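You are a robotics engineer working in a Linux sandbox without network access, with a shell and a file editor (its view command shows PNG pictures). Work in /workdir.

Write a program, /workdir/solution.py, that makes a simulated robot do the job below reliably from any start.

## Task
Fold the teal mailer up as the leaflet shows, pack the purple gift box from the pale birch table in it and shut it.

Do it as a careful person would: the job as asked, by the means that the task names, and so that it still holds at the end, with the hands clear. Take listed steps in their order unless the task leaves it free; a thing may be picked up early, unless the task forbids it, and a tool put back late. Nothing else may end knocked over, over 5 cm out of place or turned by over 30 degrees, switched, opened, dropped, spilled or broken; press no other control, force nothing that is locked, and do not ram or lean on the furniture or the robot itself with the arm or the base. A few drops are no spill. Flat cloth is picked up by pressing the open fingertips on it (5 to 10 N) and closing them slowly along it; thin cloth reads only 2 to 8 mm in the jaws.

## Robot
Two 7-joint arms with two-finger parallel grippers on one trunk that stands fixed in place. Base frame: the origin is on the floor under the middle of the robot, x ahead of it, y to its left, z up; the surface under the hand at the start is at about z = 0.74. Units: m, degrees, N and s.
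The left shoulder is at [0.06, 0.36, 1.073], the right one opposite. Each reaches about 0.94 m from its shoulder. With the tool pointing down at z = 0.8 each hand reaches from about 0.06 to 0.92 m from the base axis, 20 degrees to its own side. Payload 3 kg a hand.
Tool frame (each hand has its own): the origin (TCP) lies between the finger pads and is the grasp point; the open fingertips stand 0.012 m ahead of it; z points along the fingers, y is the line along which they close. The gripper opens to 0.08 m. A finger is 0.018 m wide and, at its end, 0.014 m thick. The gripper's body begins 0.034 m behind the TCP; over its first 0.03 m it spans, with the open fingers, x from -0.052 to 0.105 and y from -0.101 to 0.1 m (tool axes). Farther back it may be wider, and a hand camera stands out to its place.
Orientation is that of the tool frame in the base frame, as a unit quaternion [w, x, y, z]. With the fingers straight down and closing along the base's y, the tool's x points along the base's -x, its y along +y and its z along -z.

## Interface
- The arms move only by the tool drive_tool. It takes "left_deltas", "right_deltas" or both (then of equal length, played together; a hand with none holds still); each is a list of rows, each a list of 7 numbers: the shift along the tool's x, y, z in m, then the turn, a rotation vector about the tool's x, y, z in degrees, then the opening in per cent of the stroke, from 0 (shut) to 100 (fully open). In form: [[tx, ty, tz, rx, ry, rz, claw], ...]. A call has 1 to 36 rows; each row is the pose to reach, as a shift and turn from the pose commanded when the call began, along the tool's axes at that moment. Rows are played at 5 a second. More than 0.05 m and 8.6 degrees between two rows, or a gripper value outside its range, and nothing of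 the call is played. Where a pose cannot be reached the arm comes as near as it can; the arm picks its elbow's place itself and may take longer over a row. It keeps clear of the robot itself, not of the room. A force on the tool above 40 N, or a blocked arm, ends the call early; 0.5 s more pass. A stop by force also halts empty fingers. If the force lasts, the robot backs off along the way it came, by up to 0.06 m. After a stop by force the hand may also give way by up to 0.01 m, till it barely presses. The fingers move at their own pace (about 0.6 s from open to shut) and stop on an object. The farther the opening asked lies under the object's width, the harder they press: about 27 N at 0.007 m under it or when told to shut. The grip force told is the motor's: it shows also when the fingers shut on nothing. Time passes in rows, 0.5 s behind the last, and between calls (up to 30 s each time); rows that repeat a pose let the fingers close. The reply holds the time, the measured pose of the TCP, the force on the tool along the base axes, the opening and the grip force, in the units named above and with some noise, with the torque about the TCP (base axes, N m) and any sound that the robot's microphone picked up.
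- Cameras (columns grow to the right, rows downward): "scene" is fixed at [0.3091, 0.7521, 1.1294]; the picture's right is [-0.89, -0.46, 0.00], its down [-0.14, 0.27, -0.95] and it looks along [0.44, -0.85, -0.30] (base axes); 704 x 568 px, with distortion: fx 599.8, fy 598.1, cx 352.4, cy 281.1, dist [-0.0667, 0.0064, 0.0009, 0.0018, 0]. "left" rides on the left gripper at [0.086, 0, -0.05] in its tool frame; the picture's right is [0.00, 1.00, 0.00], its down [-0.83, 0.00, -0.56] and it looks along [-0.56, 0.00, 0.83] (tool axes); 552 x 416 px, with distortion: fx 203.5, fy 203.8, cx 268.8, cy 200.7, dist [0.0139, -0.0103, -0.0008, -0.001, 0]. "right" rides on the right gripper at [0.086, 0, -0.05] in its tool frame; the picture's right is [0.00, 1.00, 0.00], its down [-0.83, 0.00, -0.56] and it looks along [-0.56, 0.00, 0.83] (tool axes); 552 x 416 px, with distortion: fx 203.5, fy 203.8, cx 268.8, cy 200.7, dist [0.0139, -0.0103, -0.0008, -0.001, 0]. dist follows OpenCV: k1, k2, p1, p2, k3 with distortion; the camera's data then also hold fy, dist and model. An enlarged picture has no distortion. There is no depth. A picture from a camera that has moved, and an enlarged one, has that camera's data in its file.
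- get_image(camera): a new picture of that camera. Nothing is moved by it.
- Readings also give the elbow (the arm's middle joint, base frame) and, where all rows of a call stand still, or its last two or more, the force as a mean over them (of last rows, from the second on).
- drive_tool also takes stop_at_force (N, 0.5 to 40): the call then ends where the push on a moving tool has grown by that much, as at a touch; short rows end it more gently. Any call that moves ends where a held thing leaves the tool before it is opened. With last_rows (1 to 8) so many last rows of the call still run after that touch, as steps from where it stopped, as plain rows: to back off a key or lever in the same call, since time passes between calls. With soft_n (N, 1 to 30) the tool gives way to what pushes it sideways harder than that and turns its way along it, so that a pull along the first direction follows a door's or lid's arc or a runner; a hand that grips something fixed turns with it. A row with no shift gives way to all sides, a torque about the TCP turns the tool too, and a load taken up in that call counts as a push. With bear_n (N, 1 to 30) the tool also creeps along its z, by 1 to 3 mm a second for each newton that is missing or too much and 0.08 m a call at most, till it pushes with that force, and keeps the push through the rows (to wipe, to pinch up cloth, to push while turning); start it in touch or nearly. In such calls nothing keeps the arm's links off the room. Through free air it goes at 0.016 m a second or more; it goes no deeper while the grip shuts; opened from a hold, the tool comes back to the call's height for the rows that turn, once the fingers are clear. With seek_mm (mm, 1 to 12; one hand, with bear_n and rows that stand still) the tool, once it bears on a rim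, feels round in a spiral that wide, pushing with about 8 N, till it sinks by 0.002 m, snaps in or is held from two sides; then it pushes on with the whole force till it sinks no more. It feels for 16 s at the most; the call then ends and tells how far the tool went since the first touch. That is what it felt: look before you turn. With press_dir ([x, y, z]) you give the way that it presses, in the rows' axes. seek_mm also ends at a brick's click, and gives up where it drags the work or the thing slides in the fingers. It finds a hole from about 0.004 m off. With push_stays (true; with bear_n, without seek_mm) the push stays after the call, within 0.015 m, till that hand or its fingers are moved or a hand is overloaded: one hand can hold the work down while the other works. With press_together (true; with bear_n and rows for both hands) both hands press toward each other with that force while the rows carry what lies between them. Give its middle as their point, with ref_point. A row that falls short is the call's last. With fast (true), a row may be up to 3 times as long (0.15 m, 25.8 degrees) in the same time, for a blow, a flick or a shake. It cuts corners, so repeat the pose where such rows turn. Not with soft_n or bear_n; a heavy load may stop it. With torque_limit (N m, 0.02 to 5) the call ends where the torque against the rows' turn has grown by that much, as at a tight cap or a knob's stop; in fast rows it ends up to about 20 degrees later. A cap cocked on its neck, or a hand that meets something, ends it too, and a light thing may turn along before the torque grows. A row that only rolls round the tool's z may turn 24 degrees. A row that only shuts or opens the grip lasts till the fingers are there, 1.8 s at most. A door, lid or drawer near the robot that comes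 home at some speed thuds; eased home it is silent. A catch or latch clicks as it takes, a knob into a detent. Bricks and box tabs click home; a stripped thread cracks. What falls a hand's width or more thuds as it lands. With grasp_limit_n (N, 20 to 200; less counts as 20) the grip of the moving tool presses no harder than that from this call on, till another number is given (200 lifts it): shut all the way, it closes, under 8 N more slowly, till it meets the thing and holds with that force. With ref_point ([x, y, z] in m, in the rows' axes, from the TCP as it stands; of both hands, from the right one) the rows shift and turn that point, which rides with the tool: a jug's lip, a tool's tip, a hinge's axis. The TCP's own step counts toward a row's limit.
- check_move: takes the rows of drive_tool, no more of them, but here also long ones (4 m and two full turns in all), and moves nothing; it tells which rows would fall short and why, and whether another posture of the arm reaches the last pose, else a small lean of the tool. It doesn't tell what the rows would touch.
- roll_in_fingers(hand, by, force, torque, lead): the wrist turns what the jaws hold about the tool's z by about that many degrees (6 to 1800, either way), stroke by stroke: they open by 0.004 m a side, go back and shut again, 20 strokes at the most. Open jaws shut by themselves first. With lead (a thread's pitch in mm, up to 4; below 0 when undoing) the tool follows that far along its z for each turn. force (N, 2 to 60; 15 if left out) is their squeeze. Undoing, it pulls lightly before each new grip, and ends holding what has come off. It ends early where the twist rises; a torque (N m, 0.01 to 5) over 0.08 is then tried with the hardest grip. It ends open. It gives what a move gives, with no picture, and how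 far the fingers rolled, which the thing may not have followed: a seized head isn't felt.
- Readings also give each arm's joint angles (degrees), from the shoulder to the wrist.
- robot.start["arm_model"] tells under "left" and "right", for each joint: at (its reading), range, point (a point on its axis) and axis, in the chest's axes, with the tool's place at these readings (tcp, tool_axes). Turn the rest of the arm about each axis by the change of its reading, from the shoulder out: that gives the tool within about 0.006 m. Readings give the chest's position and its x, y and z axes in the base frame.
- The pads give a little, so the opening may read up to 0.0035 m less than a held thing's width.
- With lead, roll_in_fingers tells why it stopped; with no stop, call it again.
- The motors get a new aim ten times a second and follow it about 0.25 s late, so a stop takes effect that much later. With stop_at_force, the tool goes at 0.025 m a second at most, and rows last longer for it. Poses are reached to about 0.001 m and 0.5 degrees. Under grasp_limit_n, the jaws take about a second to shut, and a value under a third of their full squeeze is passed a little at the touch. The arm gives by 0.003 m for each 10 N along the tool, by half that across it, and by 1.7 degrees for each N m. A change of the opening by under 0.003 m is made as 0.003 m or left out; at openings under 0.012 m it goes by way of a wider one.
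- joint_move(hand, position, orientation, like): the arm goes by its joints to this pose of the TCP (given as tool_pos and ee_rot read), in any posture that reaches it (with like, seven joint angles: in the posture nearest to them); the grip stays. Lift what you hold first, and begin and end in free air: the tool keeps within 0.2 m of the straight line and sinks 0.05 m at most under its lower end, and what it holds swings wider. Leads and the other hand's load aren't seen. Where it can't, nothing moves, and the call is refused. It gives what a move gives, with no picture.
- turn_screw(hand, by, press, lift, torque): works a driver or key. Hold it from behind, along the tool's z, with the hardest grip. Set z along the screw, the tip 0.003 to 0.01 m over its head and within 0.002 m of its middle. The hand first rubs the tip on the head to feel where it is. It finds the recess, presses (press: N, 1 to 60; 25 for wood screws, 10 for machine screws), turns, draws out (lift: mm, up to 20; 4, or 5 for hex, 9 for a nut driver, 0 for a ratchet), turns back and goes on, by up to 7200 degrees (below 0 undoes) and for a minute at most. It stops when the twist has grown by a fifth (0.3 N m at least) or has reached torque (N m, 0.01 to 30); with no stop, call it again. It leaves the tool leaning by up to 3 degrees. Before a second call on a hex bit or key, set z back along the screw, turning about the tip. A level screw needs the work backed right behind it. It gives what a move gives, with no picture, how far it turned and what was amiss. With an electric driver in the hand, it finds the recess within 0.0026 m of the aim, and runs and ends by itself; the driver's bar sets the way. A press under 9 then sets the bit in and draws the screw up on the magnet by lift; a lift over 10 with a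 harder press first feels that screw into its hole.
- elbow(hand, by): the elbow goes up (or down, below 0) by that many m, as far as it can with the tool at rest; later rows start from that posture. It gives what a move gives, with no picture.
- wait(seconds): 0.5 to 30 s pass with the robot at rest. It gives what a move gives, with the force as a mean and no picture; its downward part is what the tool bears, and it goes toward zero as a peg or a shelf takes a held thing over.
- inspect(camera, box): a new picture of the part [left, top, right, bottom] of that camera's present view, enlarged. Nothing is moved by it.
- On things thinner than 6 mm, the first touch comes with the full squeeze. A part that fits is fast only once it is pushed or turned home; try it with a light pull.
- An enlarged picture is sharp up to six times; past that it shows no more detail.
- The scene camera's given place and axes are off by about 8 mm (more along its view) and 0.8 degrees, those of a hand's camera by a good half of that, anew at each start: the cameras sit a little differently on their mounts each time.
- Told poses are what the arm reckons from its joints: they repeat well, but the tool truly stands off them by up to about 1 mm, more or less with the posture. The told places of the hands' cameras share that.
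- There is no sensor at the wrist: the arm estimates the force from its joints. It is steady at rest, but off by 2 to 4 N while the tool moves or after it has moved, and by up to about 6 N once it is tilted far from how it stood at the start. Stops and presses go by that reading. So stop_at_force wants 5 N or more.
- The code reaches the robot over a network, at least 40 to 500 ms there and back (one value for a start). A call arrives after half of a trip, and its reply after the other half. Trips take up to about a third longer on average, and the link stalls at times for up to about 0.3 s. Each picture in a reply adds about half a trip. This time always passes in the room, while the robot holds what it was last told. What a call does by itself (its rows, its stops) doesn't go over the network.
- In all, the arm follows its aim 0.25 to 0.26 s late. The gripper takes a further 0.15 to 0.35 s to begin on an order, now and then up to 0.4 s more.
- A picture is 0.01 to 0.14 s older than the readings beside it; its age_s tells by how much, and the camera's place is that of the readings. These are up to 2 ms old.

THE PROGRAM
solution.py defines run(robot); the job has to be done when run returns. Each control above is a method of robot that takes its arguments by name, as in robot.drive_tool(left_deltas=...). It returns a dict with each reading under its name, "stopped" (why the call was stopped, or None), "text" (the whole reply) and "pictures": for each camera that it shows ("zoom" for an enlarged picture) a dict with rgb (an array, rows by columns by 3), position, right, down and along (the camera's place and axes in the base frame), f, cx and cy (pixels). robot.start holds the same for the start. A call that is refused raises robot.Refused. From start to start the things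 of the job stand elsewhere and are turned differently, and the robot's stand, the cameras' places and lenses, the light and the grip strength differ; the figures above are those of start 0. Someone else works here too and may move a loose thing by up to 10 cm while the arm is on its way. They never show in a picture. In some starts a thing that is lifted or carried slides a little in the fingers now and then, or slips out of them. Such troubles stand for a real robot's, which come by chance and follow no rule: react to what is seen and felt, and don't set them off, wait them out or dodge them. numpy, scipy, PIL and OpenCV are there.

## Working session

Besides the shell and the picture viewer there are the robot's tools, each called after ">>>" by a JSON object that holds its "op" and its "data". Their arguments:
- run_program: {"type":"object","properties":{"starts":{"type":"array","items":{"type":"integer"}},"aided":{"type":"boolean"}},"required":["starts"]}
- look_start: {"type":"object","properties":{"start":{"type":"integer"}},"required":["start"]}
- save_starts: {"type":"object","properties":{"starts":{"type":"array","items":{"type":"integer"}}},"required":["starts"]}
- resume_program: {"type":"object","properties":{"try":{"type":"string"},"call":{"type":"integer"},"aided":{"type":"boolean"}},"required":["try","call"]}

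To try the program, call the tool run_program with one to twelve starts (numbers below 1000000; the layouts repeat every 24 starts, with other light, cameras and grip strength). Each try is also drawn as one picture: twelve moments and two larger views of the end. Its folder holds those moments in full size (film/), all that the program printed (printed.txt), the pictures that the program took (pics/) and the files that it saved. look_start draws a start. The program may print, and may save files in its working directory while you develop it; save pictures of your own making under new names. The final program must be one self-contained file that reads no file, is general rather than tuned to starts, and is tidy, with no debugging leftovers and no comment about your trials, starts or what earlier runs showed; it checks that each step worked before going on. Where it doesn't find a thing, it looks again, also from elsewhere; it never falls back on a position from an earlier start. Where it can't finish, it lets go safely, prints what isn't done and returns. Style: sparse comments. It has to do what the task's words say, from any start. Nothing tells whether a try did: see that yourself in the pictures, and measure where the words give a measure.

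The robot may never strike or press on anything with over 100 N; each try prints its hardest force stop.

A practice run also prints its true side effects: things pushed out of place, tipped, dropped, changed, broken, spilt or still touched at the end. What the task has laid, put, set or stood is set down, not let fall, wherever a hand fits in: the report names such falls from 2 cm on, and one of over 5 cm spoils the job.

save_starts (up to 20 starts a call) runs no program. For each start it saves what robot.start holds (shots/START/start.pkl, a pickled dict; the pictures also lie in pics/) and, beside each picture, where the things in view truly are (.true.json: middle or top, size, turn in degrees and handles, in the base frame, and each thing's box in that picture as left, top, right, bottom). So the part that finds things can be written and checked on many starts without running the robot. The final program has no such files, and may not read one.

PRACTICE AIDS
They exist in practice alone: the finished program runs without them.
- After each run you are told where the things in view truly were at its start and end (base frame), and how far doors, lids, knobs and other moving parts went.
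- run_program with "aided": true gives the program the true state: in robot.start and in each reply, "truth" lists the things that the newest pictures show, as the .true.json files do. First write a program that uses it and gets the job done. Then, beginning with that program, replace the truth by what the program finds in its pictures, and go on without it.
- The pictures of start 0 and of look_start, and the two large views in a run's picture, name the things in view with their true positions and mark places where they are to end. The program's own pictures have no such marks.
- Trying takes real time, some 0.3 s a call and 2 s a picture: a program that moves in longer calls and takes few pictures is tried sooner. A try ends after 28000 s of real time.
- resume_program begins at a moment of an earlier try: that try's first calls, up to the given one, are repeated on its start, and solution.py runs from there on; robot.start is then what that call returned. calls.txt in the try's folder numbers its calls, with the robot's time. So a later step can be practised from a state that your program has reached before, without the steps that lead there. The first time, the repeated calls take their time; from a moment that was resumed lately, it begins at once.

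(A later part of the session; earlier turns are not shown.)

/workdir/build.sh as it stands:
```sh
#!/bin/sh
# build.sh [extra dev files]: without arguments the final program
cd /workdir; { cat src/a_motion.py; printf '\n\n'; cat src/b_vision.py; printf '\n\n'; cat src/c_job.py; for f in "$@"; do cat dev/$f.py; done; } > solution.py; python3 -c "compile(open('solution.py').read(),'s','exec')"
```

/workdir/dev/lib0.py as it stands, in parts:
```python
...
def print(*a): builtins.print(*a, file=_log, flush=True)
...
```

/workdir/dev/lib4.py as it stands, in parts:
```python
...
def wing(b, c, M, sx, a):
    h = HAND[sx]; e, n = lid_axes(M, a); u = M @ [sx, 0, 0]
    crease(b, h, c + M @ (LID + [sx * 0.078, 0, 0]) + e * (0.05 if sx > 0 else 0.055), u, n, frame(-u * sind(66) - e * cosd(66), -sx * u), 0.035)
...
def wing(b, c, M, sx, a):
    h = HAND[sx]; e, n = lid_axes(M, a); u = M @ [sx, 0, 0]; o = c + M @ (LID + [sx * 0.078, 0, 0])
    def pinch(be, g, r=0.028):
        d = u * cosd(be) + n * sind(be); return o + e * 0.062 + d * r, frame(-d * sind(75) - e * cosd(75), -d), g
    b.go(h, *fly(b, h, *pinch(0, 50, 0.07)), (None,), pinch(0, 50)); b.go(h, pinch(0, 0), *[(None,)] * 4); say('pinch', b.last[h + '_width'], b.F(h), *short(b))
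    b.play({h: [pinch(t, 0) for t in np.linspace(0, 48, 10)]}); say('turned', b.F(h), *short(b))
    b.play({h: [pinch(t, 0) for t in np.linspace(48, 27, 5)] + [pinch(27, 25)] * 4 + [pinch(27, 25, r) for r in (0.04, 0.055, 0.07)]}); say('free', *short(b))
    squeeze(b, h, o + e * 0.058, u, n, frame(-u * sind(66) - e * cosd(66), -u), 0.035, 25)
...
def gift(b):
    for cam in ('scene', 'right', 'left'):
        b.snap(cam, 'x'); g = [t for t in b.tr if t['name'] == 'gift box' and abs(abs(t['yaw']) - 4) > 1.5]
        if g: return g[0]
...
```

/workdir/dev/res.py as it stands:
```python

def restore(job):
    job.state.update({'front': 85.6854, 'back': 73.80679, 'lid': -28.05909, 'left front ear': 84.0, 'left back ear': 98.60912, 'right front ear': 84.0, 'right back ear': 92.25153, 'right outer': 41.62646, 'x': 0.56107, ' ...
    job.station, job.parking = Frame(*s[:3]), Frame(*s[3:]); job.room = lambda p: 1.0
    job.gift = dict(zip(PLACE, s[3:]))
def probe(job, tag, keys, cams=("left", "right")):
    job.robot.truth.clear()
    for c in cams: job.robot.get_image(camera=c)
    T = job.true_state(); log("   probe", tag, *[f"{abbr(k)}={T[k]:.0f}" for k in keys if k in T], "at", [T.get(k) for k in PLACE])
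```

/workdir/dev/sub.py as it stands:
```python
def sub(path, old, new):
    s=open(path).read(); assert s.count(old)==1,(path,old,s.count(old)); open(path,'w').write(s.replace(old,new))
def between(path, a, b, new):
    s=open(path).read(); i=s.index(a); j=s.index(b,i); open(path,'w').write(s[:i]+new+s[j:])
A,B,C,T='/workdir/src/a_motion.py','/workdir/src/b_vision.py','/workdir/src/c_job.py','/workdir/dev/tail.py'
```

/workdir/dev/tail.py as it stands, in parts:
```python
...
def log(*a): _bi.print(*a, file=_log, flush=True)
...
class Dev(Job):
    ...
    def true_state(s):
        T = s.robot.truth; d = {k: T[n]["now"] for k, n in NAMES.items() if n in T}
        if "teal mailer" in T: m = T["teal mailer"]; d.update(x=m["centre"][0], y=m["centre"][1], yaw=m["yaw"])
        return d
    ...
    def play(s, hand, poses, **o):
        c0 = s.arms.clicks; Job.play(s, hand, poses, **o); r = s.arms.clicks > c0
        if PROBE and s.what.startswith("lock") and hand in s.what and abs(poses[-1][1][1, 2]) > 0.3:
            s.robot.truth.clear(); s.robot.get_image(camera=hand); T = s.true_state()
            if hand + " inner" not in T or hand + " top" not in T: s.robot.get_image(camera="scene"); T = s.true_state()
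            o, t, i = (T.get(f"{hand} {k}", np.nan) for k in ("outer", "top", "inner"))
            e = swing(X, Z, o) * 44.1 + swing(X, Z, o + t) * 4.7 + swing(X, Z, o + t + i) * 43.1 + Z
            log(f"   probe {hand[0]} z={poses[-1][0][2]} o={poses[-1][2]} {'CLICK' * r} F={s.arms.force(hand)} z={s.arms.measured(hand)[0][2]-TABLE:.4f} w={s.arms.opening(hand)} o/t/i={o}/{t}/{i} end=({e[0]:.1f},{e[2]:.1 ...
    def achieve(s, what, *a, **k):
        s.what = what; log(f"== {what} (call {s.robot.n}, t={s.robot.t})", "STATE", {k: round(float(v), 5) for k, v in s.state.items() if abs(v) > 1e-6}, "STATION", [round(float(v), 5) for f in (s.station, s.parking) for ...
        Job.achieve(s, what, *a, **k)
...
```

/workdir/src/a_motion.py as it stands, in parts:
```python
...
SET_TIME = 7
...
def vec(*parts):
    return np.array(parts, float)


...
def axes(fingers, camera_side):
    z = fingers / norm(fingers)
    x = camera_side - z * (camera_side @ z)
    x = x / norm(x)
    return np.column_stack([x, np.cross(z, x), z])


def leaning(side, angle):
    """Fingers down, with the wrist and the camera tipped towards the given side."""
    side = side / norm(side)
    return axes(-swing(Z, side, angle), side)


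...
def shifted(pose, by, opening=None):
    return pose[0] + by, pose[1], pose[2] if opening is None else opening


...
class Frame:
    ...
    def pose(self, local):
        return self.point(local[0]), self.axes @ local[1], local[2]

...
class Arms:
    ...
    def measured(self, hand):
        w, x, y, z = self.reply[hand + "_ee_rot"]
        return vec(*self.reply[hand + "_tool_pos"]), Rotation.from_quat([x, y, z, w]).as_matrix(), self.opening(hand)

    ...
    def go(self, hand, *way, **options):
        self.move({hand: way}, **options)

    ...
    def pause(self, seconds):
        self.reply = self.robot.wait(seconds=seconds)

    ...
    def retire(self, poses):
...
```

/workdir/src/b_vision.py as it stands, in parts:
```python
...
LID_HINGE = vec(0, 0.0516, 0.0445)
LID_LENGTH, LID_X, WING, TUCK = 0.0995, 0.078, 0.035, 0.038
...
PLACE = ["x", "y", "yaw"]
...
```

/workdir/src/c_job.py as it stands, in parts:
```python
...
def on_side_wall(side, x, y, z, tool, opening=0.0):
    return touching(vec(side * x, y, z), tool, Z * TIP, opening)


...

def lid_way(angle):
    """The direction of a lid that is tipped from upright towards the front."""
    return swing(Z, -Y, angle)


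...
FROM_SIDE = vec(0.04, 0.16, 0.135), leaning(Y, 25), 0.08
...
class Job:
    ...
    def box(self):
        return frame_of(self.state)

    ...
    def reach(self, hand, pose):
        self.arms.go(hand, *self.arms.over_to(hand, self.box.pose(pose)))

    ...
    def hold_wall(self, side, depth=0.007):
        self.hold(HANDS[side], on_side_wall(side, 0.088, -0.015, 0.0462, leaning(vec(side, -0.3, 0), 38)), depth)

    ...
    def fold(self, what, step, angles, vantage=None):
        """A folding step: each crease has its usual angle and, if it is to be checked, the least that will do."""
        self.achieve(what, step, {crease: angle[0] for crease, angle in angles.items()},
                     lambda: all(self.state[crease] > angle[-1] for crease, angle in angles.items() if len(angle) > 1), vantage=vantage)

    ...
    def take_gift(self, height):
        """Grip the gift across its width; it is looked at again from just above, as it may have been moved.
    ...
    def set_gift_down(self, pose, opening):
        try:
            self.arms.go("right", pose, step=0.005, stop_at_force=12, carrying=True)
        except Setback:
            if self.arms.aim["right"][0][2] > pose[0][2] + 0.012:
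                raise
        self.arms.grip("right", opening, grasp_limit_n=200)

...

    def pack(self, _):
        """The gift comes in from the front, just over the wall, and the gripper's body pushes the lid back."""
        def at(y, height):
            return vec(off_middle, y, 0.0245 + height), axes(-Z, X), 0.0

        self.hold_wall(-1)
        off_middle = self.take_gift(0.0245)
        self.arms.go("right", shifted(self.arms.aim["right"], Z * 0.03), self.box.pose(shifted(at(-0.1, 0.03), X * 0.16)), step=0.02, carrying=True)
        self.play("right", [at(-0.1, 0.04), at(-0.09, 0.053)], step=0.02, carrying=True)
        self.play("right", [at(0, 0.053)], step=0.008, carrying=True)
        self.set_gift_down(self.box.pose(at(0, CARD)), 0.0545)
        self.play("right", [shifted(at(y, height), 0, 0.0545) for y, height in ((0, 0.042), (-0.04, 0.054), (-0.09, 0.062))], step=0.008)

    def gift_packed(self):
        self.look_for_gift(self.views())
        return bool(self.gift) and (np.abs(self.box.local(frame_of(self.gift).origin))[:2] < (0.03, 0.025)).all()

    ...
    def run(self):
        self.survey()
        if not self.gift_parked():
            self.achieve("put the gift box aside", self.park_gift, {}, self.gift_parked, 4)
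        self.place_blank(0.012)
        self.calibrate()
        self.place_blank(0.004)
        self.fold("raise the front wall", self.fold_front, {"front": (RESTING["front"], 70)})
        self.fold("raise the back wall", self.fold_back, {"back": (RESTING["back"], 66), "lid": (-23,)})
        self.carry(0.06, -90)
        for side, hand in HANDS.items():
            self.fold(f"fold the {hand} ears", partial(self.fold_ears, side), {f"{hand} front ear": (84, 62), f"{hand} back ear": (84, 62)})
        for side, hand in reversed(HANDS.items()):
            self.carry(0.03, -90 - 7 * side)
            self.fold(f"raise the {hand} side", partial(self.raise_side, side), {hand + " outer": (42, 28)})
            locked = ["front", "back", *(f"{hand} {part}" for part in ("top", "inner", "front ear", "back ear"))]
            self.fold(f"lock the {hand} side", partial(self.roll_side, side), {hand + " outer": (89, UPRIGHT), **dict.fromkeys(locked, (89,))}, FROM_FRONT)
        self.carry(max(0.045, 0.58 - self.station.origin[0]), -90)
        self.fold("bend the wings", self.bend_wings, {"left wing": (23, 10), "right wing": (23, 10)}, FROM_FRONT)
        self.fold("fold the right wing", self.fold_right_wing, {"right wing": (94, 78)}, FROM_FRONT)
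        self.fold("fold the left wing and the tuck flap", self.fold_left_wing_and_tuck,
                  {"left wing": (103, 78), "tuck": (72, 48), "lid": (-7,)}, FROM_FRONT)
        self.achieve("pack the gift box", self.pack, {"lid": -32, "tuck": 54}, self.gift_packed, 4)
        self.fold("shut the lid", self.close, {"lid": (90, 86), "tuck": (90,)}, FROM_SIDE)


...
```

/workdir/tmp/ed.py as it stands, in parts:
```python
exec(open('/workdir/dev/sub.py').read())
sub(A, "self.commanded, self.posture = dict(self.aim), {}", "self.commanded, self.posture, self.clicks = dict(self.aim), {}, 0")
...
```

View /workdir/runs/076_start22/film.png

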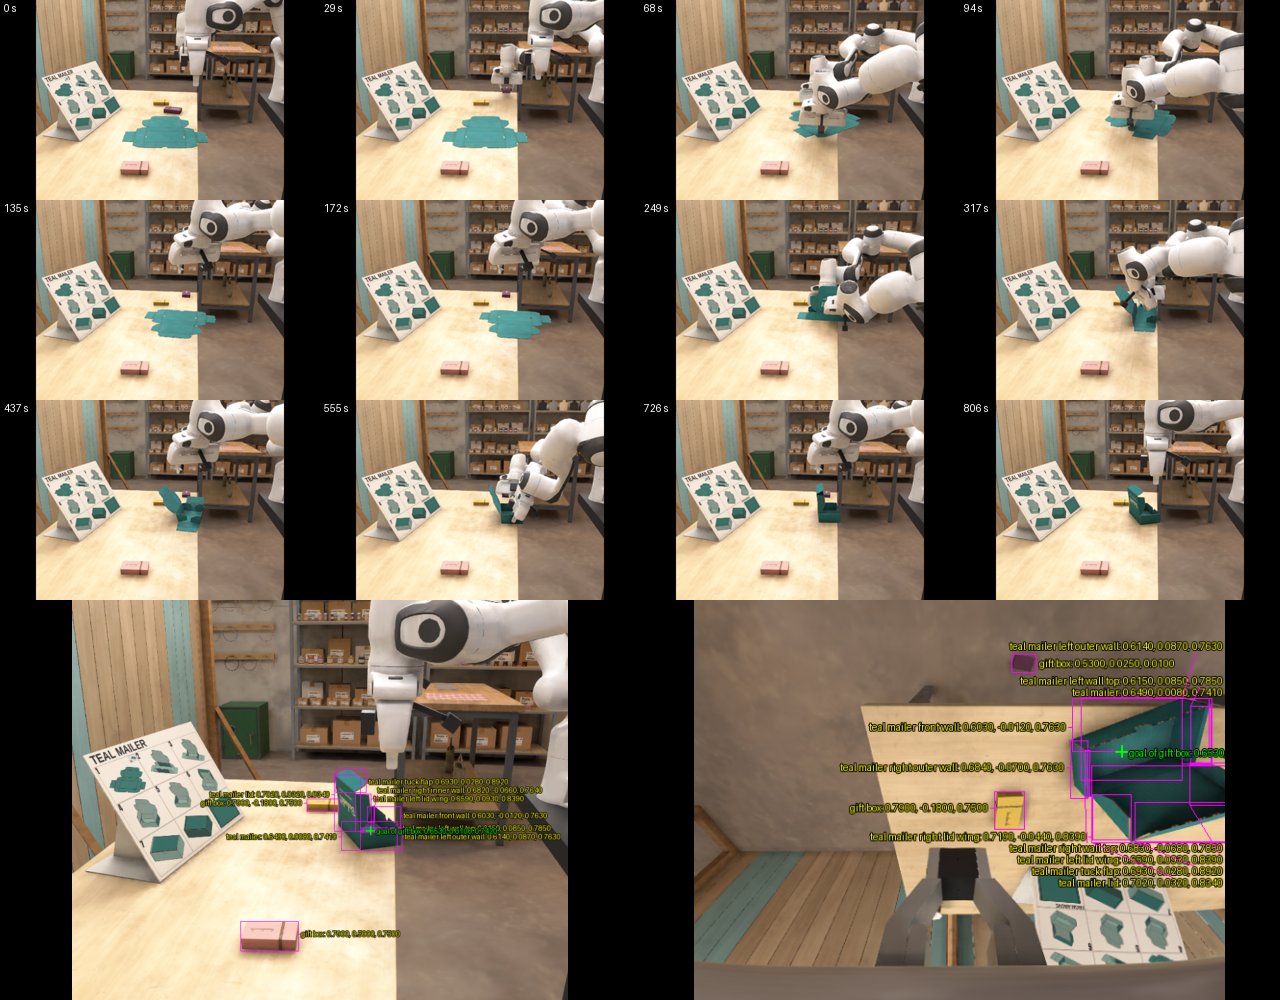

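```bash
cd /workdir && cat dev/mkres.py; cat dev/x.py | head -30; python3 dev/mkres.py 076_start22 "pack the gift"; cat dev/res.py; sed -n 275,288p runs/076_start22/calls.txt | cut -c1-200; grep -n -B3 -A8 "left the tool" runs/069_start5/log.txt | head -30 | cut -c1-250
```

```text
"""python3 dev/mkres.py RUN 'step text' -> dev/res.py with restore(job); prints the call number"""
import sys,re
line=[l for l in open(f'/workdir/runs/{sys.argv[1]}/log.txt') if l.startswith('== '+sys.argv[2])][int(sys.argv[3]) if len(sys.argv)>3 else 0]
st,sn=re.search(r'STATE (\{.*\}) STATION (\[.*\])',line).groups()
open('/workdir/dev/res.py','w').write(f'''
def restore(job):
    job.state.update({st}); s = {sn}
    job.station, job.parking = Frame(*s[:3]), Frame(*s[3:]); job.room = lambda p: 1.0
    job.gift = dict(zip(PLACE, s[3:]))
def probe(job, tag, keys, cams=("left", "right")):
    job.robot.truth.clear()
    for c in cams: job.robot.get_image(camera=c)
    T = job.true_state(); log("   probe", tag, *[f"{{abbr(k)}}={{T[k]:.0f}}" for k in keys if k in T], "at", [T.get(k) for k in PLACE])
''')
print(re.search(r'call (\d+)',line)[1])
def bearing(side, z, opening, tilt=0):
    return vec(side * 0.0833, 0, z), turn(-Y * side * tilt) @ turn(X * 22) @ axes(-Z, -Y), opening
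def press_tab(self, side):
    hand, clicks = HANDS[side], self.arms.clicks
    self.play(hand, closing_wall(side) + [bearing(side, 0.026, 0.013)], twist=4)
    log("fingers", bearing(side, 0.026, 0.013, 8)[1][:, 2])
    for st in [(0.026, 0.0065), (0.014, 0.0065), (0.0125, 0.0065), (0.011, 0.0065), (0.024, 0.01), (0.024, 0.018, 8), (0.018, 0.018, 8), (0.0165, 0.018, 8), (0.015, 0.018, 8), (0.013, 0.018, 8), (0.011, 0.018, 8), (0.026, 0.018, 8)]:
        with suppress(Setback): self.play(hand, [bearing(side, *st)] * 4, step=0.003)
    self.play(hand, [bearing(side, 0.032, 0.03)] * 5)
Job.press_tab = press_tab
def main(job):
    restore(job); job.what = "lock the right side"; job.arms.retire(job.viewpoints)
    job.roll_side(1, 0); job.arms.retire(job.viewpoints)
275

def restore(job):
    job.state.update({'front': 89.0, 'back': 89.0, 'lid': -5.94916, 'tuck': 72.444, 'left front ear': 89.0, 'left back ear': 89.0, 'left wing': 102.62455, 'left outer': 88.33997, 'left top': 89.0, 'left inner': 89.0, 'right front ear': 89.0, 'right back ear': 89.0, 'right wing': 94.88624, 'right outer': 89.7254, 'right top': 89.0, 'right inner': 89.0, 'x': 0.62987, 'y': -0.01086, 'yaw': 276.19481, 'left camera 0': 0.00355, 'left camera 1': 0.00146, 'left camera 2': -0.00684, 'left camera 3': -0.10279, 'left camera 4': -0.49583, 'left camera 5': -0.16494, 'right camera 0': -0.00477, 'right camera 1': -0.00175, 'right camera 2': -0.00278, 'right camera 3': -0.09365, 'right camera 4': 0.00286, 'right camera 5': 0.05261}); s = [0.58081, -0.0, -0.0, 0.65018, -0.37, -90.0]
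    job.station, job.parking = Frame(*s[:3]), Frame(*s[3:]); job.room = lambda p: 1.0
    job.gift = dict(zip(PLACE, s[3:]))
def probe(job, tag, keys, cams=("left", "right")):
    job.robot.truth.clear()
    for c in cams: job.robot.get_image(camera=c)
    T = job.true_state(); log("   probe", tag, *[f"{abbr(k)}={T[k]:.0f}" for k in keys if k in T], "at", [T.get(k) for k in PLACE])
275 732.8 s drive_tool
276 737.6 s drive_tool
277 739.6 s drive_tool
278 743.2 s drive_tool
279 743.5 s get_image
280 746.2 s drive_tool
281 749.2 s drive_tool
282 752.6 s drive_tool
283 755.4 s drive_tool
284 757.4 s drive_tool
285 759.4 s drive_tool
286 761.1 s drive_tool
287 762.9 s drive_tool
288 766.0 s drive_tool
10-   gift obs03 [  0.7423  -0.1771 278.5667] true {'x': 0.748, 'y': -0.186, 'yaw': 98.0, 'lift': -0.0004999999999999449}
11-#10 t=23.7 drive n=6 r p=[ 0.7418 -0.1771  0.7568] F=[1.0, -0.9, 1.3] w=0.0701 g=0.1 q=[-30  82  67  81 -77  69 -52] 
12-#11 t=26.8 drive n=6 r p=[ 0.7418 -0.1771  0.7569] F=[0.9, -0.6, 1.0] w=0.0499 g=18.9 q=[-30  82  67  81 -77  69 -52] 
13:#12 t=28.8 drive n=16 r p=[ 0.679  -0.2467  0.7869] F=[0.7, -0.2, -0.5] w=0.0425 g=0.1 q=[-47  74  69 103 -78  66 -46] stopped in row 7 (right hand): the held thing left the tool; the commanded pose is now the measured one
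14-#13 t=31.2 drive n=6 l p=[0.5204 0.2998 1.0299] F=[-1.0, 0.0, 0.5] w=0.0 g=21.6 q=[-90  50 107 134 -50  74  45] r p=[ 0.6792 -0.2473  0.7871] F=[0.6, -0.5, -0.4] w=0.055 g=0.1 q=[-47  74  69 103 -78  66 -46] 
15-#14 t=33.0 drive n=5 r p=[ 0.6785 -0.2467  0.8372] F=[1.1, -0.2, -0.4] w=0.055 g=0.1 q=[-49  71  73 104 -75  70 -47] 
16-#15 t=36.2 drive n=11 l p=[0.52   0.25   1.0401] F=[0.2, 0.0, 0.4] w=0.0798 g=0.0 q=[-88  70 107 140 -62  65  -6] r p=[ 0.5244 -0.2499  1.0401] F=[-0.2, -0.7, -1.0] w=0.08 g=0.1 q=[-89  66 106 140 -60  62  -9] 
17-#16 t=37.2 joint n=0 l p=[0.52   0.2503 1.04  ] F=[0.2, 0.4, 0.7] w=0.0798 g=0.1 q=[-88  71 107 140 -63  66  -6] 
18-#17 t=38.4 joint n=0 r p=[ 0.5248 -0.2495  1.0401] F=[0.2, -0.4, -2.0] w=0.08 g=0.2 q=[-87  72 106 139 -63  66  -7] 
19-   look obs04 0.94 true=(0.633,0.043,-97.0) err=(-2.6,-0.6,-0.3)
20-#20 t=42.9 drive n=10 l p=[0.5203 0.3002 1.0303] F=[-0.1, -0.1, -0.6] w=0.0 g=22.4 q=[-89  51 107 134 -50  74  45] r p=[ 0.52   -0.2202  1.03  ] F=[0.1, -0.1, -0.7] w=0.0 g=23.2 q=[-77  48 105 131 -49  73  53] 
21-#21 t=44.0 joint n=0 l p=[0.5201 0.3003 1.0303] F=[0.2, 0.0, -0.4] w=0.0 g=22.9 q=[-89  51 107 134 -50  74  45] 
--
152-#168 t=438.7 drive n=8 l p=[0.5199 0.093  0.7922] F=[-0.3, 1.0, 12.6] w=0.054 g=0.0 q=[-56  83  67 128 -76  37 -39] 
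153-#169 t=443.1 drive n=18 r p=[ 0.4771 -0.212   0.7809] F=[0.9, 1.0, 0.7] w=0.0304 g=0.0 q=[-70  66  60 143 -81  25  61] 
154-#170 t=450.1 drive n=31 r p=[ 0.4934 -0.073   0.7884] F=[-0.8, 0.2, 2.5] w=0.0304 g=0.1 q=[-35  58  64 127 -75  48  86] 
155:#171 t=455.0 drive n=21 r p=[ 0.4963 -0.0826  0.7651] F=[1.5, 0.3, 1.3] w=0.0138 g=1.4 q=[-28  53  58 128 -89  50 100] stopped in row 19 (right hand): the held thing left the tool; the commanded pose is now the measured one
156-#172 t=457.2 drive n=3 l p=[0.5188 0.0931 0.7904] F=[1.3, 1.1, 7.4] w=0.0544 g=0.0 q=[-56  82  67 128 -76  36 -39] r p=[ 0.4978 -0.0818  0.766 ] F=[-0.3, 2.0, -0.1] w=0.0134 g=0.3 q=[ -26   50   56  131 -103   46  113] 
157-   probe r z=0.026 o=0.013  F=[-0.3  2.  -0.1] z=0.0260 w=0.0134 o/t/i=89.1/72.8/99.5 end=(-10.2,3.9) fr=87.6 ba=83.1
158-#174 t=461.1 drive n=4 r p=[ 0.4976 -0.0822  0.7662] F=[-0.4, -2.3, 0.0] w=0.0076 g=1.6 q=[ -26   50   56  131 -103   46  113] 
159-   probe r z=0.026 o=0.008  F=[-0.4 -2.3  0. ] z=0.0262 w=0.0076 o/t/i=90.5/72.4/105.9 end=(-5.8,3.4) fr=87.7 ba=82.9
160-#176 t=464.0 drive n=8 r p=[ 0.4978 -0.0821  0.7601] F=[-1.4, -3.8, 20.6] w=0.008 g=2.9 q=[ -26   51   55  130 -104   46  113] 
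161-   probe r z=0.013 o=0.008  F=[-1.4 -3.8 20.6] z=0.0201 w=0.008 o/t/i=90.1/73.8/104.2 end=(-6.0,3.3) fr=87.6 ba=82.9
162-#178 t=465.5 drive n=4 r p=[ 0.4983 -0.0825  0.7605] F=[-0.1, -1.8, 1.8] w=0.0062 g=28.8 q=[ -26   51   55  130 -103   46  113] stopped in row 1 (right hand): the force on the tool passed its limit at 40 N (the readings are from after the stop); 
163-#179 t=467.5 drive n=6 l p=[0.5192 0.0927 0.7908] F=[1.1, 2.0, 7.0] w=0.0542 g=0.1 q=[-56  82  67 128 -76  36 -39] r p=[ 0.4982 -0.0825  0.7606] F=[0.0, -0.6, 0.9] w=0.0182 g=0.0 q=[ -26   50   55  130 -103   46  113] 
--
207-#234 t=581.7 drive n=5 r p=[ 0.5034 -0.0938  0.7978] F=[0.5, 0.1, 14.5] w=0.0 g=22.6 q=[-57  78  62 133 -92  23 -11] 
208-#235 t=586.1 drive n=18 l p=[0.4773 0.2126 0.7805] F=[1.7, -0.2, 1.2] w=0.0305 g=0.0 q=[-54  46  49 148 -47   4  40] 
209-#236 t=593.1 drive n=31 l p=[0.4945 0.0732 0.7888] F=[0.0, -1.2, 1.1] w=0.0305 g=0.2 q=[-11  34  38 131 -43  26  69] 
210:#237 t=597.9 drive n=21 l p=[0.4953 0.0817 0.7633] F=[-1.8, 0.2, 0.6] w=0.0134 g=0.1 q=[  2  34  28 128 -58  30  86] stopped in row 17 (left hand): the held thing left the tool; the commanded pose is now the measured one
```

```bash
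cd /workdir && cat > dev/x.py <<'EOF'
def main(job):
    restore(job); job.what = "pack"; A = job.arms
    A.aim["right"] = A.commanded["right"] = shifted(A.measured("right"), 0, 0.0)
    A.aim["left"] = A.commanded["left"] = job.box.pose(shifted(on_side_wall(-1, 0.088, -0.015, 0.0462, leaning(vec(-1, -0.3, 0), 38)), -Z * 0.007))
    def show(tag):
        job.robot.truth.clear()
        for c in ("right", "scene"): job.robot.get_image(camera=c)
        g = job.robot.truth.get("gift box"); T = job.true_state()
        log("   show", tag, g, "tcp", A.measured("right")[0], [T.get(k) for k in PLACE + ["lid"]])
    show("start")
    for y in np.arange(-0.0825, 0.001, 0.0075):
        try: job.play("right", [(vec(0, y, 0.0775), axes(-Z, X), 0.0)], step=0.008, carrying=True)
        except Setback: show(y); break
        show(y)
EOF
./build.sh tail res x
```

```text
(no output)
```

>>> {"op": "resume_program", "data": {"try": "076_start22", "call": 283, "aided": true}}

```text
start 22: the program ran to its end; ended at 781 s after 41 calls; force stops 0; side effects: po box left side is still touched; po box left roll is still touched; po purple is still touched; po box flap is still touched; picture: runs/077_start22/film.png
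truly, at the start (base frame, m): teal mailer middle [0.719, 0.241, 0.741], turned -174.0 degrees; gift box middle [0.712, -0.061, 0.75], turned 170.0 degrees; teal mailer inside top [0.72, 0.237, 0.742], turned -174.0 degrees; gift box middle [0.79, -0.18, 0.75], turned 3.0 degrees; teal mailer right front ear middle [0.607, 0.301, 0.741], turned to -0.0 degrees (shut 90.0, open 0.0); teal mailer tuck flap middle [0.742, 0.028, 0.741], turned to -0.0 degrees (shut 90.0, open 0.0); teal mailer front wall middle [0.712, 0.313, 0.741], turned to 0.0 degrees (shut 90.0, open 0.0); teal mailer right outer wall middle [0.612, 0.229, 0.741], turned to -0.0 degrees (shut 90.0, open 0.0); teal mailer right wall top middle [0.588, 0.227, 0.741], turned to -0.0 degrees (shut 90.0, open 0.0); teal mailer right inner wall middle [0.564, 0.224, 0.741], turned to -0.0 degrees (shut 90.0, open 0.0); teal mailer right lid wing middle [0.642, 0.084, 0.741], turned to 0.0 degrees (shut 90.0, open 0.0); teal mailer lid middle [0.735, 0.097, 0.741], turned to -0.0 degrees (shut 90.0, open 0.0); teal mailer right back ear middle [0.622, 0.159, 0.741], turned to 0.0 degrees (shut 90.0, open 0.0); teal mailer left front ear middle [0.816, 0.323, 0.741], turned to -0.0 degrees (shut 90.0, open 0.0); teal mailer back wall middle [0.727, 0.168, 0.741], turned to -0.0 degrees (shut 90.0, open 0.0); gift box middle [0.79, 0.5, 0.75], turned 5.0 degrees
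truly, at the end (base frame, m): teal mailer middle [0.64, -0.004, 0.741], turned -76.0 degrees; gift box middle [0.629, -0.012, 0.796], turned -84.0 degrees; teal mailer left wall top middle [0.62, 0.076, 0.785], turned to 88.7 degrees (shut 90.0, open 0.0); teal mailer left outer wall middle [0.619, 0.079, 0.763], turned to 90.4 degrees (shut 90.0, open 0.0); teal mailer left inner wall middle [0.621, 0.074, 0.764], turned to 90.3 degrees (shut 90.0, open 0.0); teal mailer front wall middle [0.591, -0.017, 0.763], turned to 90.6 degrees (shut 90.0, open 0.0); teal mailer back wall middle [0.69, 0.008, 0.763], turned to 88.6 degrees (shut 90.0, open 0.0); teal mailer right wall top middle [0.661, -0.086, 0.785], turned to 87.8 degrees (shut 90.0, open 0.0); teal mailer lid middle [0.714, 0.014, 0.829], turned to -26.9 degrees (shut 90.0, open 0.0); teal mailer left lid wing middle [0.684, 0.083, 0.838], turned to 103.5 degrees (shut 90.0, open 0.0); teal mailer right inner wall middle [0.66, -0.083, 0.764], turned to 91.2 degrees (shut 90.0, open 0.0); teal mailer right outer wall middle [0.661, -0.088, 0.763], turned to 89.4 degrees (shut 90.0, open 0.0); teal mailer right lid wing middle [0.72, -0.063, 0.839], turned to 94.8 degrees (shut 90.0, open 0.0); teal mailer tuck flap middle [0.73, 0.018, 0.89], turned to 50.6 degrees (shut 90.0, open 0.0); gift box middle [0.79, -0.18, 0.75], turned 3.0 degrees
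truly, parts that move: teal mailer right front ear turns from 90 (shut) to 0 (open) degrees: -0 at the start, -8.9 to 141.2 on the way, 89.4 at the end; teal mailer tuck flap turns from 90 (shut) to 0 (open) degrees: -0 at the start, -0 to 125.7 on the way, 50.6 at the end; teal mailer front wall turns from 90 (shut) to 0 (open) degrees: 0 at the start, 0 to 141.7 on the way, 90.6 at the end; teal mailer right outer wall turns from 90 (shut) to 0 (open) degrees: -0 at the start, -0.1 to 90.6 on the way, 89.4 at the end; teal mailer right wall top turns from 90 (shut) to 0 (open) degrees: -0 at the start, -0.2 to 97.8 on the way, 87.8 at the end; teal mailer right inner wall turns from 90 (shut) to 0 (open) degrees: -0 at the start, -0 to 101.2 on the way, 91.2 at the end; teal mailer right lid wing turns from 90 (shut) to 0 (open) degrees: 0 at the start, -0.3 to 172 on the way, 94.8 at the end; teal mailer lid turns from 90 (shut) to 0 (open) degrees: -0 at the start, -46.8 to 0.8 on the way, -26.9 at the end
Done 38 780.1
```

```bash
cd /workdir && grep show runs/077_start22/log.txt | sed -e "s/'name': 'gift box', //" | cut -c1-330; ls runs/077_start22/pics | head -8; python3 - <<'EOF'
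import cv2,glob,numpy as np
P=sorted(glob.glob('/workdir/runs/077_start22/pics/*right.png')); S=sorted(glob.glob('/workdir/runs/077_start22/pics/*scene.png'))
print(len(P),len(S))
r=[cv2.resize(cv2.imread(p),(400,300)) for p in P[-13:][::3][:4]]
s=[cv2.resize(cv2.imread(p)[170:380,230:510],(400,300)) for p in S[-13:][::3][:4]]
cv2.imwrite('/workdir/tmp/m.png',np.vstack([np.hstack(r),np.hstack(s)]))
EOF
```

```text
   show start {'centre': [0.54, -0.023, 0.797], 'size': [0.089, 0.051, 0.021], 'yaw': -84.0, 'tilt': 1, 'foot_top_z': [0.786, 0.808]} tcp [ 0.5403 -0.0207  0.8179] [0.629, -0.011, -84.0, -8.6]
   show -0.0825 {'centre': [0.548, -0.022, 0.796], 'size': [0.089, 0.051, 0.021], 'yaw': -84.0, 'tilt': 1, 'foot_top_z': [0.785, 0.807]} tcp [ 0.548  -0.0195  0.817 ] [0.629, -0.011, -84.0, -8.6]
   show -0.07500000000000001 {'centre': [0.554, -0.021, 0.796], 'size': [0.089, 0.051, 0.021], 'yaw': -84.0, 'tilt': 1, 'foot_top_z': [0.785, 0.808]} tcp [ 0.5543 -0.019   0.817 ] [0.629, -0.011, -84.0, -8.6]
   show -0.06750000000000002 {'centre': [0.563, -0.02, 0.797], 'size': [0.089, 0.051, 0.021], 'yaw': -84.0, 'tilt': 1, 'foot_top_z': [0.785, 0.808]} tcp [ 0.5629 -0.0182  0.8174] [0.636, -0.007, -79.0, -8.6]
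   show -0.060000000000000026 {'centre': [0.57, -0.019, 0.796], 'size': [0.089, 0.051, 0.021], 'yaw': -84.0, 'tilt': 1, 'foot_top_z': [0.785, 0.808]} tcp [ 0.5701 -0.0172  0.8176] [0.64, -0.004, -76.0, -8.6]
   show -0.05250000000000003 {'centre': [0.577, -0.018, 0.796], 'size': [0.089, 0.051, 0.021], 'yaw': -84.0, 'tilt': 1, 'foot_top_z': [0.785, 0.807]} tcp [ 0.5777 -0.016   0.8167] [0.64, -0.004, -76.0, -10.9]
   show -0.04500000000000004 {'centre': [0.585, -0.017, 0.796], 'size': [0.089, 0.051, 0.021], 'yaw': -84.0, 'tilt': 1, 'foot_top_z': [0.785, 0.807]} tcp [ 0.5848 -0.0152  0.8172] [0.64, -0.004, -76.0, -13.7]
   show -0.03750000000000005 {'centre': [0.592, -0.017, 0.796], 'size': [0.089, 0.051, 0.021], 'yaw': -84.0, 'tilt': 1, 'foot_top_z': [0.786, 0.807]} tcp [ 0.592  -0.0151  0.8173] [0.64, -0.004, -76.0, -16.1]
   show -0.030000000000000054 {'centre': [0.599, -0.016, 0.796], 'size': [0.089, 0.051, 0.021], 'yaw': -84.0, 'tilt': 1, 'foot_top_z': [0.785, 0.807]} tcp [ 0.5996 -0.0139  0.8171] [0.64, -0.004, -76.0, -18.6]
   show -0.02250000000000006 {'centre': [0.607, -0.015, 0.797], 'size': [0.089, 0.051, 0.021], 'yaw': -84.0, 'tilt': 1, 'foot_top_z': [0.786, 0.807]} tcp [ 0.6069 -0.0129  0.8175] [0.64, -0.004, -76.0, -20.9]
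   show -0.015000000000000069 {'centre': [0.614, -0.015, 0.796], 'size': [0.089, 0.051, 0.021], 'yaw': -84.0, 'tilt': 1, 'foot_top_z': [0.785, 0.807]} tcp [ 0.6146 -0.0126  0.8168] [0.64, -0.004, -76.0, -23.2]
   show -0.007500000000000076 {'centre': [0.622, -0.013, 0.796], 'size': [0.089, 0.051, 0.021], 'yaw': -84.0, 'tilt': 1, 'foot_top_z': [0.785, 0.807]} tcp [ 0.622  -0.0117  0.817 ] [0.64, -0.004, -76.0, -25.1]
   show -8.326672684688674e-17 {'centre': [0.629, -0.012, 0.796], 'size': [0.089, 0.051, 0.021], 'yaw': -84.0, 'tilt': 1, 'foot_top_z': [0.785, 0.807]} tcp [ 0.6293 -0.0104  0.8172] [0.64, -0.004, -76.0, -26.9]
334_left.json
334_left.png
335_right.json
335_right.png
337_right.json
337_right.png
338_scene.json
338_scene.png
14 13
```

View /workdir/tmp/m.png

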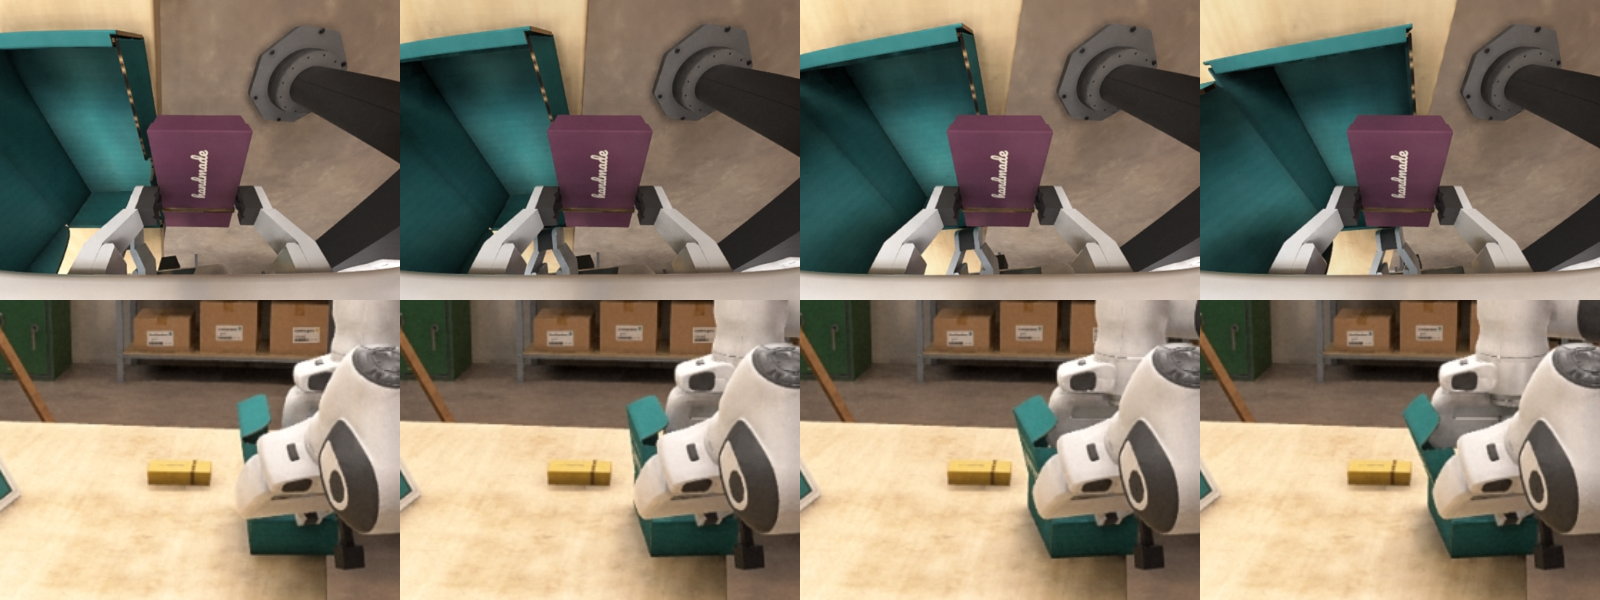

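```bash
cd /workdir && ls -d runs/06[4-9]* runs/07[0-6]* | wc -l; grep -h "stopped" runs/06[4-9]*/log.txt runs/07[0-6]*/log.txt | sed -e 's/.*stopped in row [0-9]* //' | cut -c1-70 | sed -e 's/[0-9.]* N/N/' | sort | uniq -c | sort -rn | head; echo; for f in runs/06[4-9]*/log.txt runs/07[0-6]*/log.txt; do awk -v f=$f '/^==/{s=$2" "$3" "$4} /stopped|thud/{ if (s ~ /put|pack|move/) print f, s, $0}' $f | cut -c1-260; done; grep -l "== pack" runs/06[4-9]*/log.txt runs/07[0-6]*/log.txt | wc -l
```

```text
36
     38 (right hand): the held thing left the tool; the commanded pose is now 
     35 (left hand): the held thing left the tool; the commanded pose is now t
      7 (right hand): the force on the tool passed its limit at N (the read
      1 (right hand): the force on the tool changed by as much as was asked; t
      1 (left hand): the force on the tool passed its limit at N (the readi

runs/069_start0/log.txt move the mailer #259 t=582.0 drive n=15 l p=[0.5192 0.2502 1.0402] F=[-0.5, -1.0, -0.4] w=0.0799 g=0.0 q=[-20 -18  29 144  35  44 -75] r p=[ 0.5193 -0.2496  1.0402] F=[-0.2, 0.3, -0.4] w=0.0795 g=0.1 q=[-88  71 107 140 -63  66  -6] hear
runs/069_start5/log.txt put the gift #12 t=28.8 drive n=16 r p=[ 0.679  -0.2467  0.7869] F=[0.7, -0.2, -0.5] w=0.0425 g=0.1 q=[-47  74  69 103 -78  66 -46] stopped in row 7 (right hand): the held thing left the tool; the commanded pose is now the measured one
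runs/075_start18/log.txt put the gift #11 t=30.3 drive n=6 r p=[ 0.5535 -0.3696  0.7617] F=[-0.8, 0.7, 3.3] w=0.0498 g=17.3 q=[-74  68  67 129 -86  59 -41] stopped in row 6 (right hand): the force on the tool changed by as much as was asked; the commanded pose
runs/076_start22/log.txt pack the gift #284 t=757.4 drive n=12 r p=[ 0.5701 -0.0186  0.8174] F=[-0.6, -2.0, -0.8] w=0.031 g=0.1 q=[-27  72  73 107 -76  69 -23] stopped in row 5 (right hand): the held thing left the tool; the commanded pose is now the measured 
runs/076_start22/log.txt pack the gift #285 t=759.4 drive n=6 l p=[0.6032 0.0823 0.7968] F=[-0.7, -0.1, 19.4] w=0.0 g=28.9 q=[-44  74  59 117 -91  17   3] r p=[ 0.5698 -0.0185  0.8176] F=[-0.6, -2.0, -0.8] w=0.0428 g=0.1 q=[-27  72  73 107 -76  69 -23] heard: 
27
```

```bash
cd /workdir && cat dev/dry.py | head -70; ls dev notes* 2>/dev/null
```

```text
"""dry run: python3 dev/dry.py x_e y_c [step filter]"""
exec(open('/workdir/dev/obs.py').read().split("if __name__")[0])
sys.path.insert(0,'/workdir/dev'); import geo
xe,yc=float(sys.argv[1]),float(sys.argv[2]); flt=sys.argv[3:]
class R: start=pickle.load(open('/workdir/shots/0/start.pkl','rb'))
class DryArms(Arms):
    rec=[]; q={h:np.array(ELBOW_OUT,float) for h in HANDS.values()}
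    def move(s,ways,step=0.04,twist=8.0,**k):
        rows={h:s._rows(h,w,step,twist) for h,w in ways.items()}
        for i in range(max(map(len,rows.values()))):
            for h,r in rows.items(): s.aim[h]=s.commanded[h]=r[min(i,len(r)-1)]
            s.rec.append((dict(s.aim),list(rows)))
        return True
    def force(s,h): return vec(0,0,10)
    def pause(s,t): pass
    def retire(s,poses): s.move({h:s.over_to(h,p)[:2]+[p] for h,p in poses.items()})
class Dry(Job):
    def take_gift(s,h):
        g=s.gift_grasp(s.parking,h,0.07); s.arms.go('right',*s.arms.over_to('right',g)); s.arms.grip('right',0.051); return 0
    def achieve(s,what,step,expected,done,tries=3,vantage=None):
        s.arms.rec.clear(); step(0); s.arms.retire(s.viewpoints); vantage and s.arms.go('left',s.station.pose(vantage)); s.arms.retire(s.viewpoints); s.state.update(expected)
        if flt and not any(f in what for f in flt): return
        q={h:geo.ik(h,*s.viewpoints[h][:2],ELBOW_OUT)[0] for h in HANDS.values()}; best={}; W={}
        T={'table':geo.box((xe,xe+0.7),(-0.6,0.9),(0.71,0.74)),'leaf':np.vstack([geo.box((xe+0.35,),(-0.2,0.5),(0.74,)),geo.box((xe+0.48,),(-0.2,0.5),(0.74,1.0))]),
           'yel':geo.box((xe+0.165,xe+0.255),(yc-0.215,yc-0.165),(0.74,0.761)),'pink':geo.box((xe+0.165,xe+0.255),(yc+0.325,yc+0.375),(0.74,0.761))}
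        def note(k,d,tag):
            if k not in best or d<best[k][0]: best[k]=(d,tag)
        for i,(P,moved) in enumerate(s.arms.rec):
            for h in (P if i==0 else moved):
                p,Rm,w=P[h]; q[h],e,m=geo.ik(h,p,Rm,q[h],it=16); note('ik',-e,f'{h[0]}{i}'); note('lim',m/1000,f'{h[0]}{i}j{np.argmin(np.minimum(q[h]-np.array(geo.AM[h]["range"])[:,0],np.array(geo.AM[h]["range"])[:,1]-q[h]))+1}')
                W[h]={k:v@Rm.T+p for k,v in geo.hand(w).items()}; W[h].update(geo.links(h,q[h]))
                if i%2==0:
                  for k,v in W[h].items():
                    if v[:,2].min()<0.79:
                        for n in ('table','yel','pink'):
                            if not (n=='table' and k.endswith('tip')): note(n,geo.dist(v,T[n]),f'{h[0]}{i}{k}')
                    if v[:,0].max()>xe+0.3: note('leaf',geo.dist(v,T['leaf']),f'{h[0]}{i}{k}')
            if i%2==0 and norm(P['left'][0]-P['right'][0])<0.36:
                d,a,b=geo.closest(W['left'],W['right'],1)[0]; note('hh',d/1000,f'{i}{a}/{b}')
        print(f'{what[:26]:26} n={len(s.arms.rec)}',*[f'{k}={1000*d:.0f}({t})' for k,(d,t) in best.items() if d<{'ik':-0.001,'lim':0.008}.get(k,0.025)],flush=True)
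j=Dry(R); j.arms=DryArms(R); j.station=Frame(xe,yc,0); j.parking=j.station.child(0.075,-0.37,-90); j.state.update(x=xe+0.025,y=yc,yaw=0)
j.arms.retire(j.viewpoints); j.survey=j.calibrate=lambda:0; j.gift_parked=lambda:True; j.run()
dev:
brief.py
chk.py
dry.py
e1.py
e10.py
e11.py
e12.py
e13.py
e14.py
e15.py
e16.py
e17.py
e18.py
e19.py
e2.py
e20.py
e21.py
e22.py
e23.py
e24.py
e25.py
e26.py
e27.py
e28.py
e29.py
e3.py
e30.py
e4.py
e5.py
e6.py
e7.py
e8.py
e9.py
geo.py
ikx.py
lg.sh
lib0.py
lib1.py
lib2.py
lib3.py
lib4.py
mkres.py
mont.py
obs.py
ortho.py
res.py
selfc.py
selfc2.py
sub.py
sum.py
t_all.py
t_drag.py
t_fit.py
t_res.py
t_room.py
t_survey.py
tail.py
x.py
```

```bash
cd /workdir && grep -n -A22 "^def hand" dev/geo.py; sed -n '/== pack/,/== shut/p' runs/076_start8/log.txt | cut -c1-200 | head -14
```

```text
15:def hand(w):
16-    P={}
17-    for s,n in((1,'f+'),(-1,'f-')):
18-        o=w/2
19-        P[n+'tip']=box((-0.009,0.009),(s*o,s*(o+0.0135)),(0.012,-0.006))
20-        P[n]=np.vstack([box((-0.009,0.009),(s*(o+0.006),s*(o+0.0135)),(-0.005,)),box((-0.0105,0.0105),(s*(o+0.012),s*(o+0.026)),(-0.024,)),box((-0.0105,0.0105),(s*(o+0.004),s*(o+0.026)),(-0.036,))])
21-    P['body']=np.vstack([box((-0.016,0.016),(-0.098,0.098),(-0.034,)),box((-0.02,0.02),(-0.102,0.102),(-0.045,)),box((-0.027,0.027),(-0.102,0.102),(-0.085,)),box((-0.031,0.031),(-0.09,0.09),(-0.105,))])
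22-    P['blk']=box((-0.052,-0.025),(-0.02,0.02),(-0.046,-0.09))
23-    P['cam']=box((-0.0125,0.0125),(-0.0125,0.0125),(-0.027,-0.002))@CAMR.T+[0.086,0,-0.05]
24-    P['stalk']=cyl([0.03,0,-0.1],[0.09,0,-0.062],0.006,6)
25-    P['pilot']=box((-0.04,0.04),(-0.09,-0.03),(-0.105,-0.145))
26-    P['cable']=box((-0.015,0.015),(0.03,0.102),(-0.1,-0.127))
27-    P['l7']=cyl([0,0,-0.1],[0,0,-0.16],0.045)
28-    return P
29-AM=pickle.load(open('/workdir/shots/0/start.pkl','rb'))['arm_model']
30-CH=np.array([0,0,1.0731])
31-def fk(h,q):
32-    m=AM[h]; R=np.eye(3); t=np.zeros(3); pts=[];axs=[];Ts=[]
33-    for i in range(7):
34-        a=R@unit(m['axis'][i]); p=R@np.array(m['point'][i])+t
35-        pts.append(p+CH); axs.append(a)
36-        Q=Rot.from_rotvec(a*np.radians(q[i]-m['at'][i])).as_matrix()
37-        R=Q@R; t=Q@(t-p)+p
== pack the gift box (call 264, t=706.7) STATE {'front': 89.0, 'back': 89.0, 'lid': -6.88915, 'tuck': 75.54082, 'left front ear': 89.0, 'left back ear': 89.0, 'left wing': 101.97423, 'left outer': 88.
#265 t=712.0 drive n=14 l p=[0.6457 0.0865 0.7999] F=[-0.5, -0.1, -0.8] w=0.0 g=28.4 q=[-41  73  58 112 -74  17 -13] 
#266 t=714.0 drive n=6 l p=[0.6455 0.0865 0.7948] F=[-0.8, 0.5, 11.4] w=0.0 g=28.4 q=[-41  74  58 111 -74  16 -13] 
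#267 t=717.6 drive n=14 r p=[ 0.704  -0.3802  0.8051] F=[-0.6, 1.4, -1.4] w=0.0698 g=0.1 q=[-56  70  67 100 -72  65 -55] 
   gift obs27 [  0.7011  -0.3793 269.8227] true {'x': 0.702, 'y': -0.382, 'yaw': -90.0, 'lift': -0.0004999999999999449}
#269 t=720.7 drive n=5 r p=[ 0.7012 -0.3796  0.7643] F=[0.1, -1.7, -1.0] w=0.0698 g=0.1 q=[-55  73  64  99 -75  62 -54] 
#270 t=723.9 drive n=6 r p=[ 0.7009 -0.3801  0.7647] F=[0.3, -1.1, -0.7] w=0.0499 g=17.3 q=[-55  73  64  99 -75  62 -54] 
#271 t=727.5 drive n=14 r p=[ 0.5845 -0.1742  0.7943] F=[-0.2, 0.9, -0.6] w=0.0499 g=17.2 q=[-47  66  68 119 -77  60 -31] 
#272 t=730.3 drive n=10 r p=[ 0.5812 -0.0141  0.8178] F=[-0.9, -0.1, -2.5] w=0.0499 g=16.9 q=[-25  70  70 104 -74  66 -23] 
#273 t=733.5 drive n=12 r p=[ 0.6702 -0.0065  0.8177] F=[-1.2, -0.9, -1.5] w=0.0499 g=16.8 q=[-16  74  68  84 -71  70 -34] 
#274 t=736.5 drive n=11 r p=[ 0.6706 -0.0062  0.7674] F=[0.3, -1.2, 1.5] w=0.0499 g=16.8 q=[-14  78  64  82 -74  67 -33] 
#275 t=738.9 drive n=6 r p=[ 0.6708 -0.0062  0.7673] F=[0.5, -1.3, 1.4] w=0.0548 g=0.1 q=[-14  79  65  81 -74  67 -34] 
#276 t=743.4 drive n=18 r p=[ 0.5816 -0.0148  0.8262] F=[0.5, -0.3, -2.2] w=0.0549 g=0.0 q=[-25  69  70 105 -73  67 -23] 
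#277 t=746.7 drive n=12 l p=[0.6686 0.2506 1.0397] F=[1.9, 1.2, -1.4] w=0.0798 g=0.1 q=[-68  55  89 114 -50  57 -22] r p=[ 0.669  -0.2503  1.0404] F=[0.8, -0.2, -0.3] w=0.0799 g=0.1 q=[-67  65  94 112
```

```bash
cd /workdir && python3 - <<'EOF'
exec(open('/workdir/dev/sub.py').read())
sub(C, '''def lid_way(angle):''', '''def over_base(x, y, z, opening=0.0):
    return vec(x, y, z), axes(-Z, X), opening


def lid_way(angle):''')
between(C, '    def pack(self', '    def gift_packed', '''    def open_lid(self, _):
        """The gripper's body comes in under the tuck flap and presses the lid far back, to clear the way for the gift."""
        self.hold_wall(-1)
        self.reach("right", over_base(0, -0.1, 0.078))
        self.play("right", [over_base(0, 0.015, 0.078), over_base(0, 0.015, 0.018)], step=0.008)
        self.arms.pause(SET_TIME)
        self.play("right", [over_base(0, 0, 0.065), over_base(0, -0.09, 0.088)], step=0.008)

    def pack(self, _):
        """The gift comes in over the side wall, with the gripper's body passing in front of the wing."""
        ahead = min(0, (LID_HINGE + lid_way(self.lid) * 0.083 + lid_way(self.lid + 90) * WING)[1] - 0.106)
        self.hold_wall(-1)
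        middle = self.take_gift(0.019)
        way = [over_base(middle + x, y, z) for x, y, z in ((0.2, ahead, 0.05), (0.145, ahead, 0.085), (0.03, ahead, 0.085), (0, 0, 0.08), (0, 0, 0.05))]
        self.arms.go("right", shifted(self.arms.aim["right"], Z * 0.03), *map(self.box.pose, way), step=0.02, carrying=True)
        self.set_gift_down(self.box.pose(over_base(middle, 0, 0.024)), 0.0545)
        self.play("right", [over_base(middle, y, z, 0.0545) for y, z in ((0, 0.068), (-0.04, 0.08), (-0.09, 0.088))], step=0.008)

''')
sub(C, '''        self.achieve("pack the gift box", self.pack, {"lid": -32, "tuck": 54}, self.gift_packed, 4)''',
'''        self.achieve("open the lid wide", self.open_lid, {"lid": -44, "tuck": 54}, lambda: self.lid < -25)
        self.achieve("pack the gift box", self.pack, {"tuck": 54}, self.gift_packed, 4)''')
sub(C, "pose[0][2] + 0.012:", "pose[0][2] + 0.015:")
EOF
cat > dev/x.py <<'EOF'
def main(job):
    restore(job); job.arms.retire(job.viewpoints)
    job.achieve("open the lid wide", job.open_lid, {"lid": -44, "tuck": 54}, lambda: job.lid < -25)
    job.achieve("pack the gift box", job.pack, {"tuck": 54}, job.gift_packed, 4)
    job.fold("shut the lid", job.close, {"lid": (90, 86), "tuck": (90,)}, FROM_SIDE)
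EOF
./build.sh tail res x
```

```text
(no output)
```

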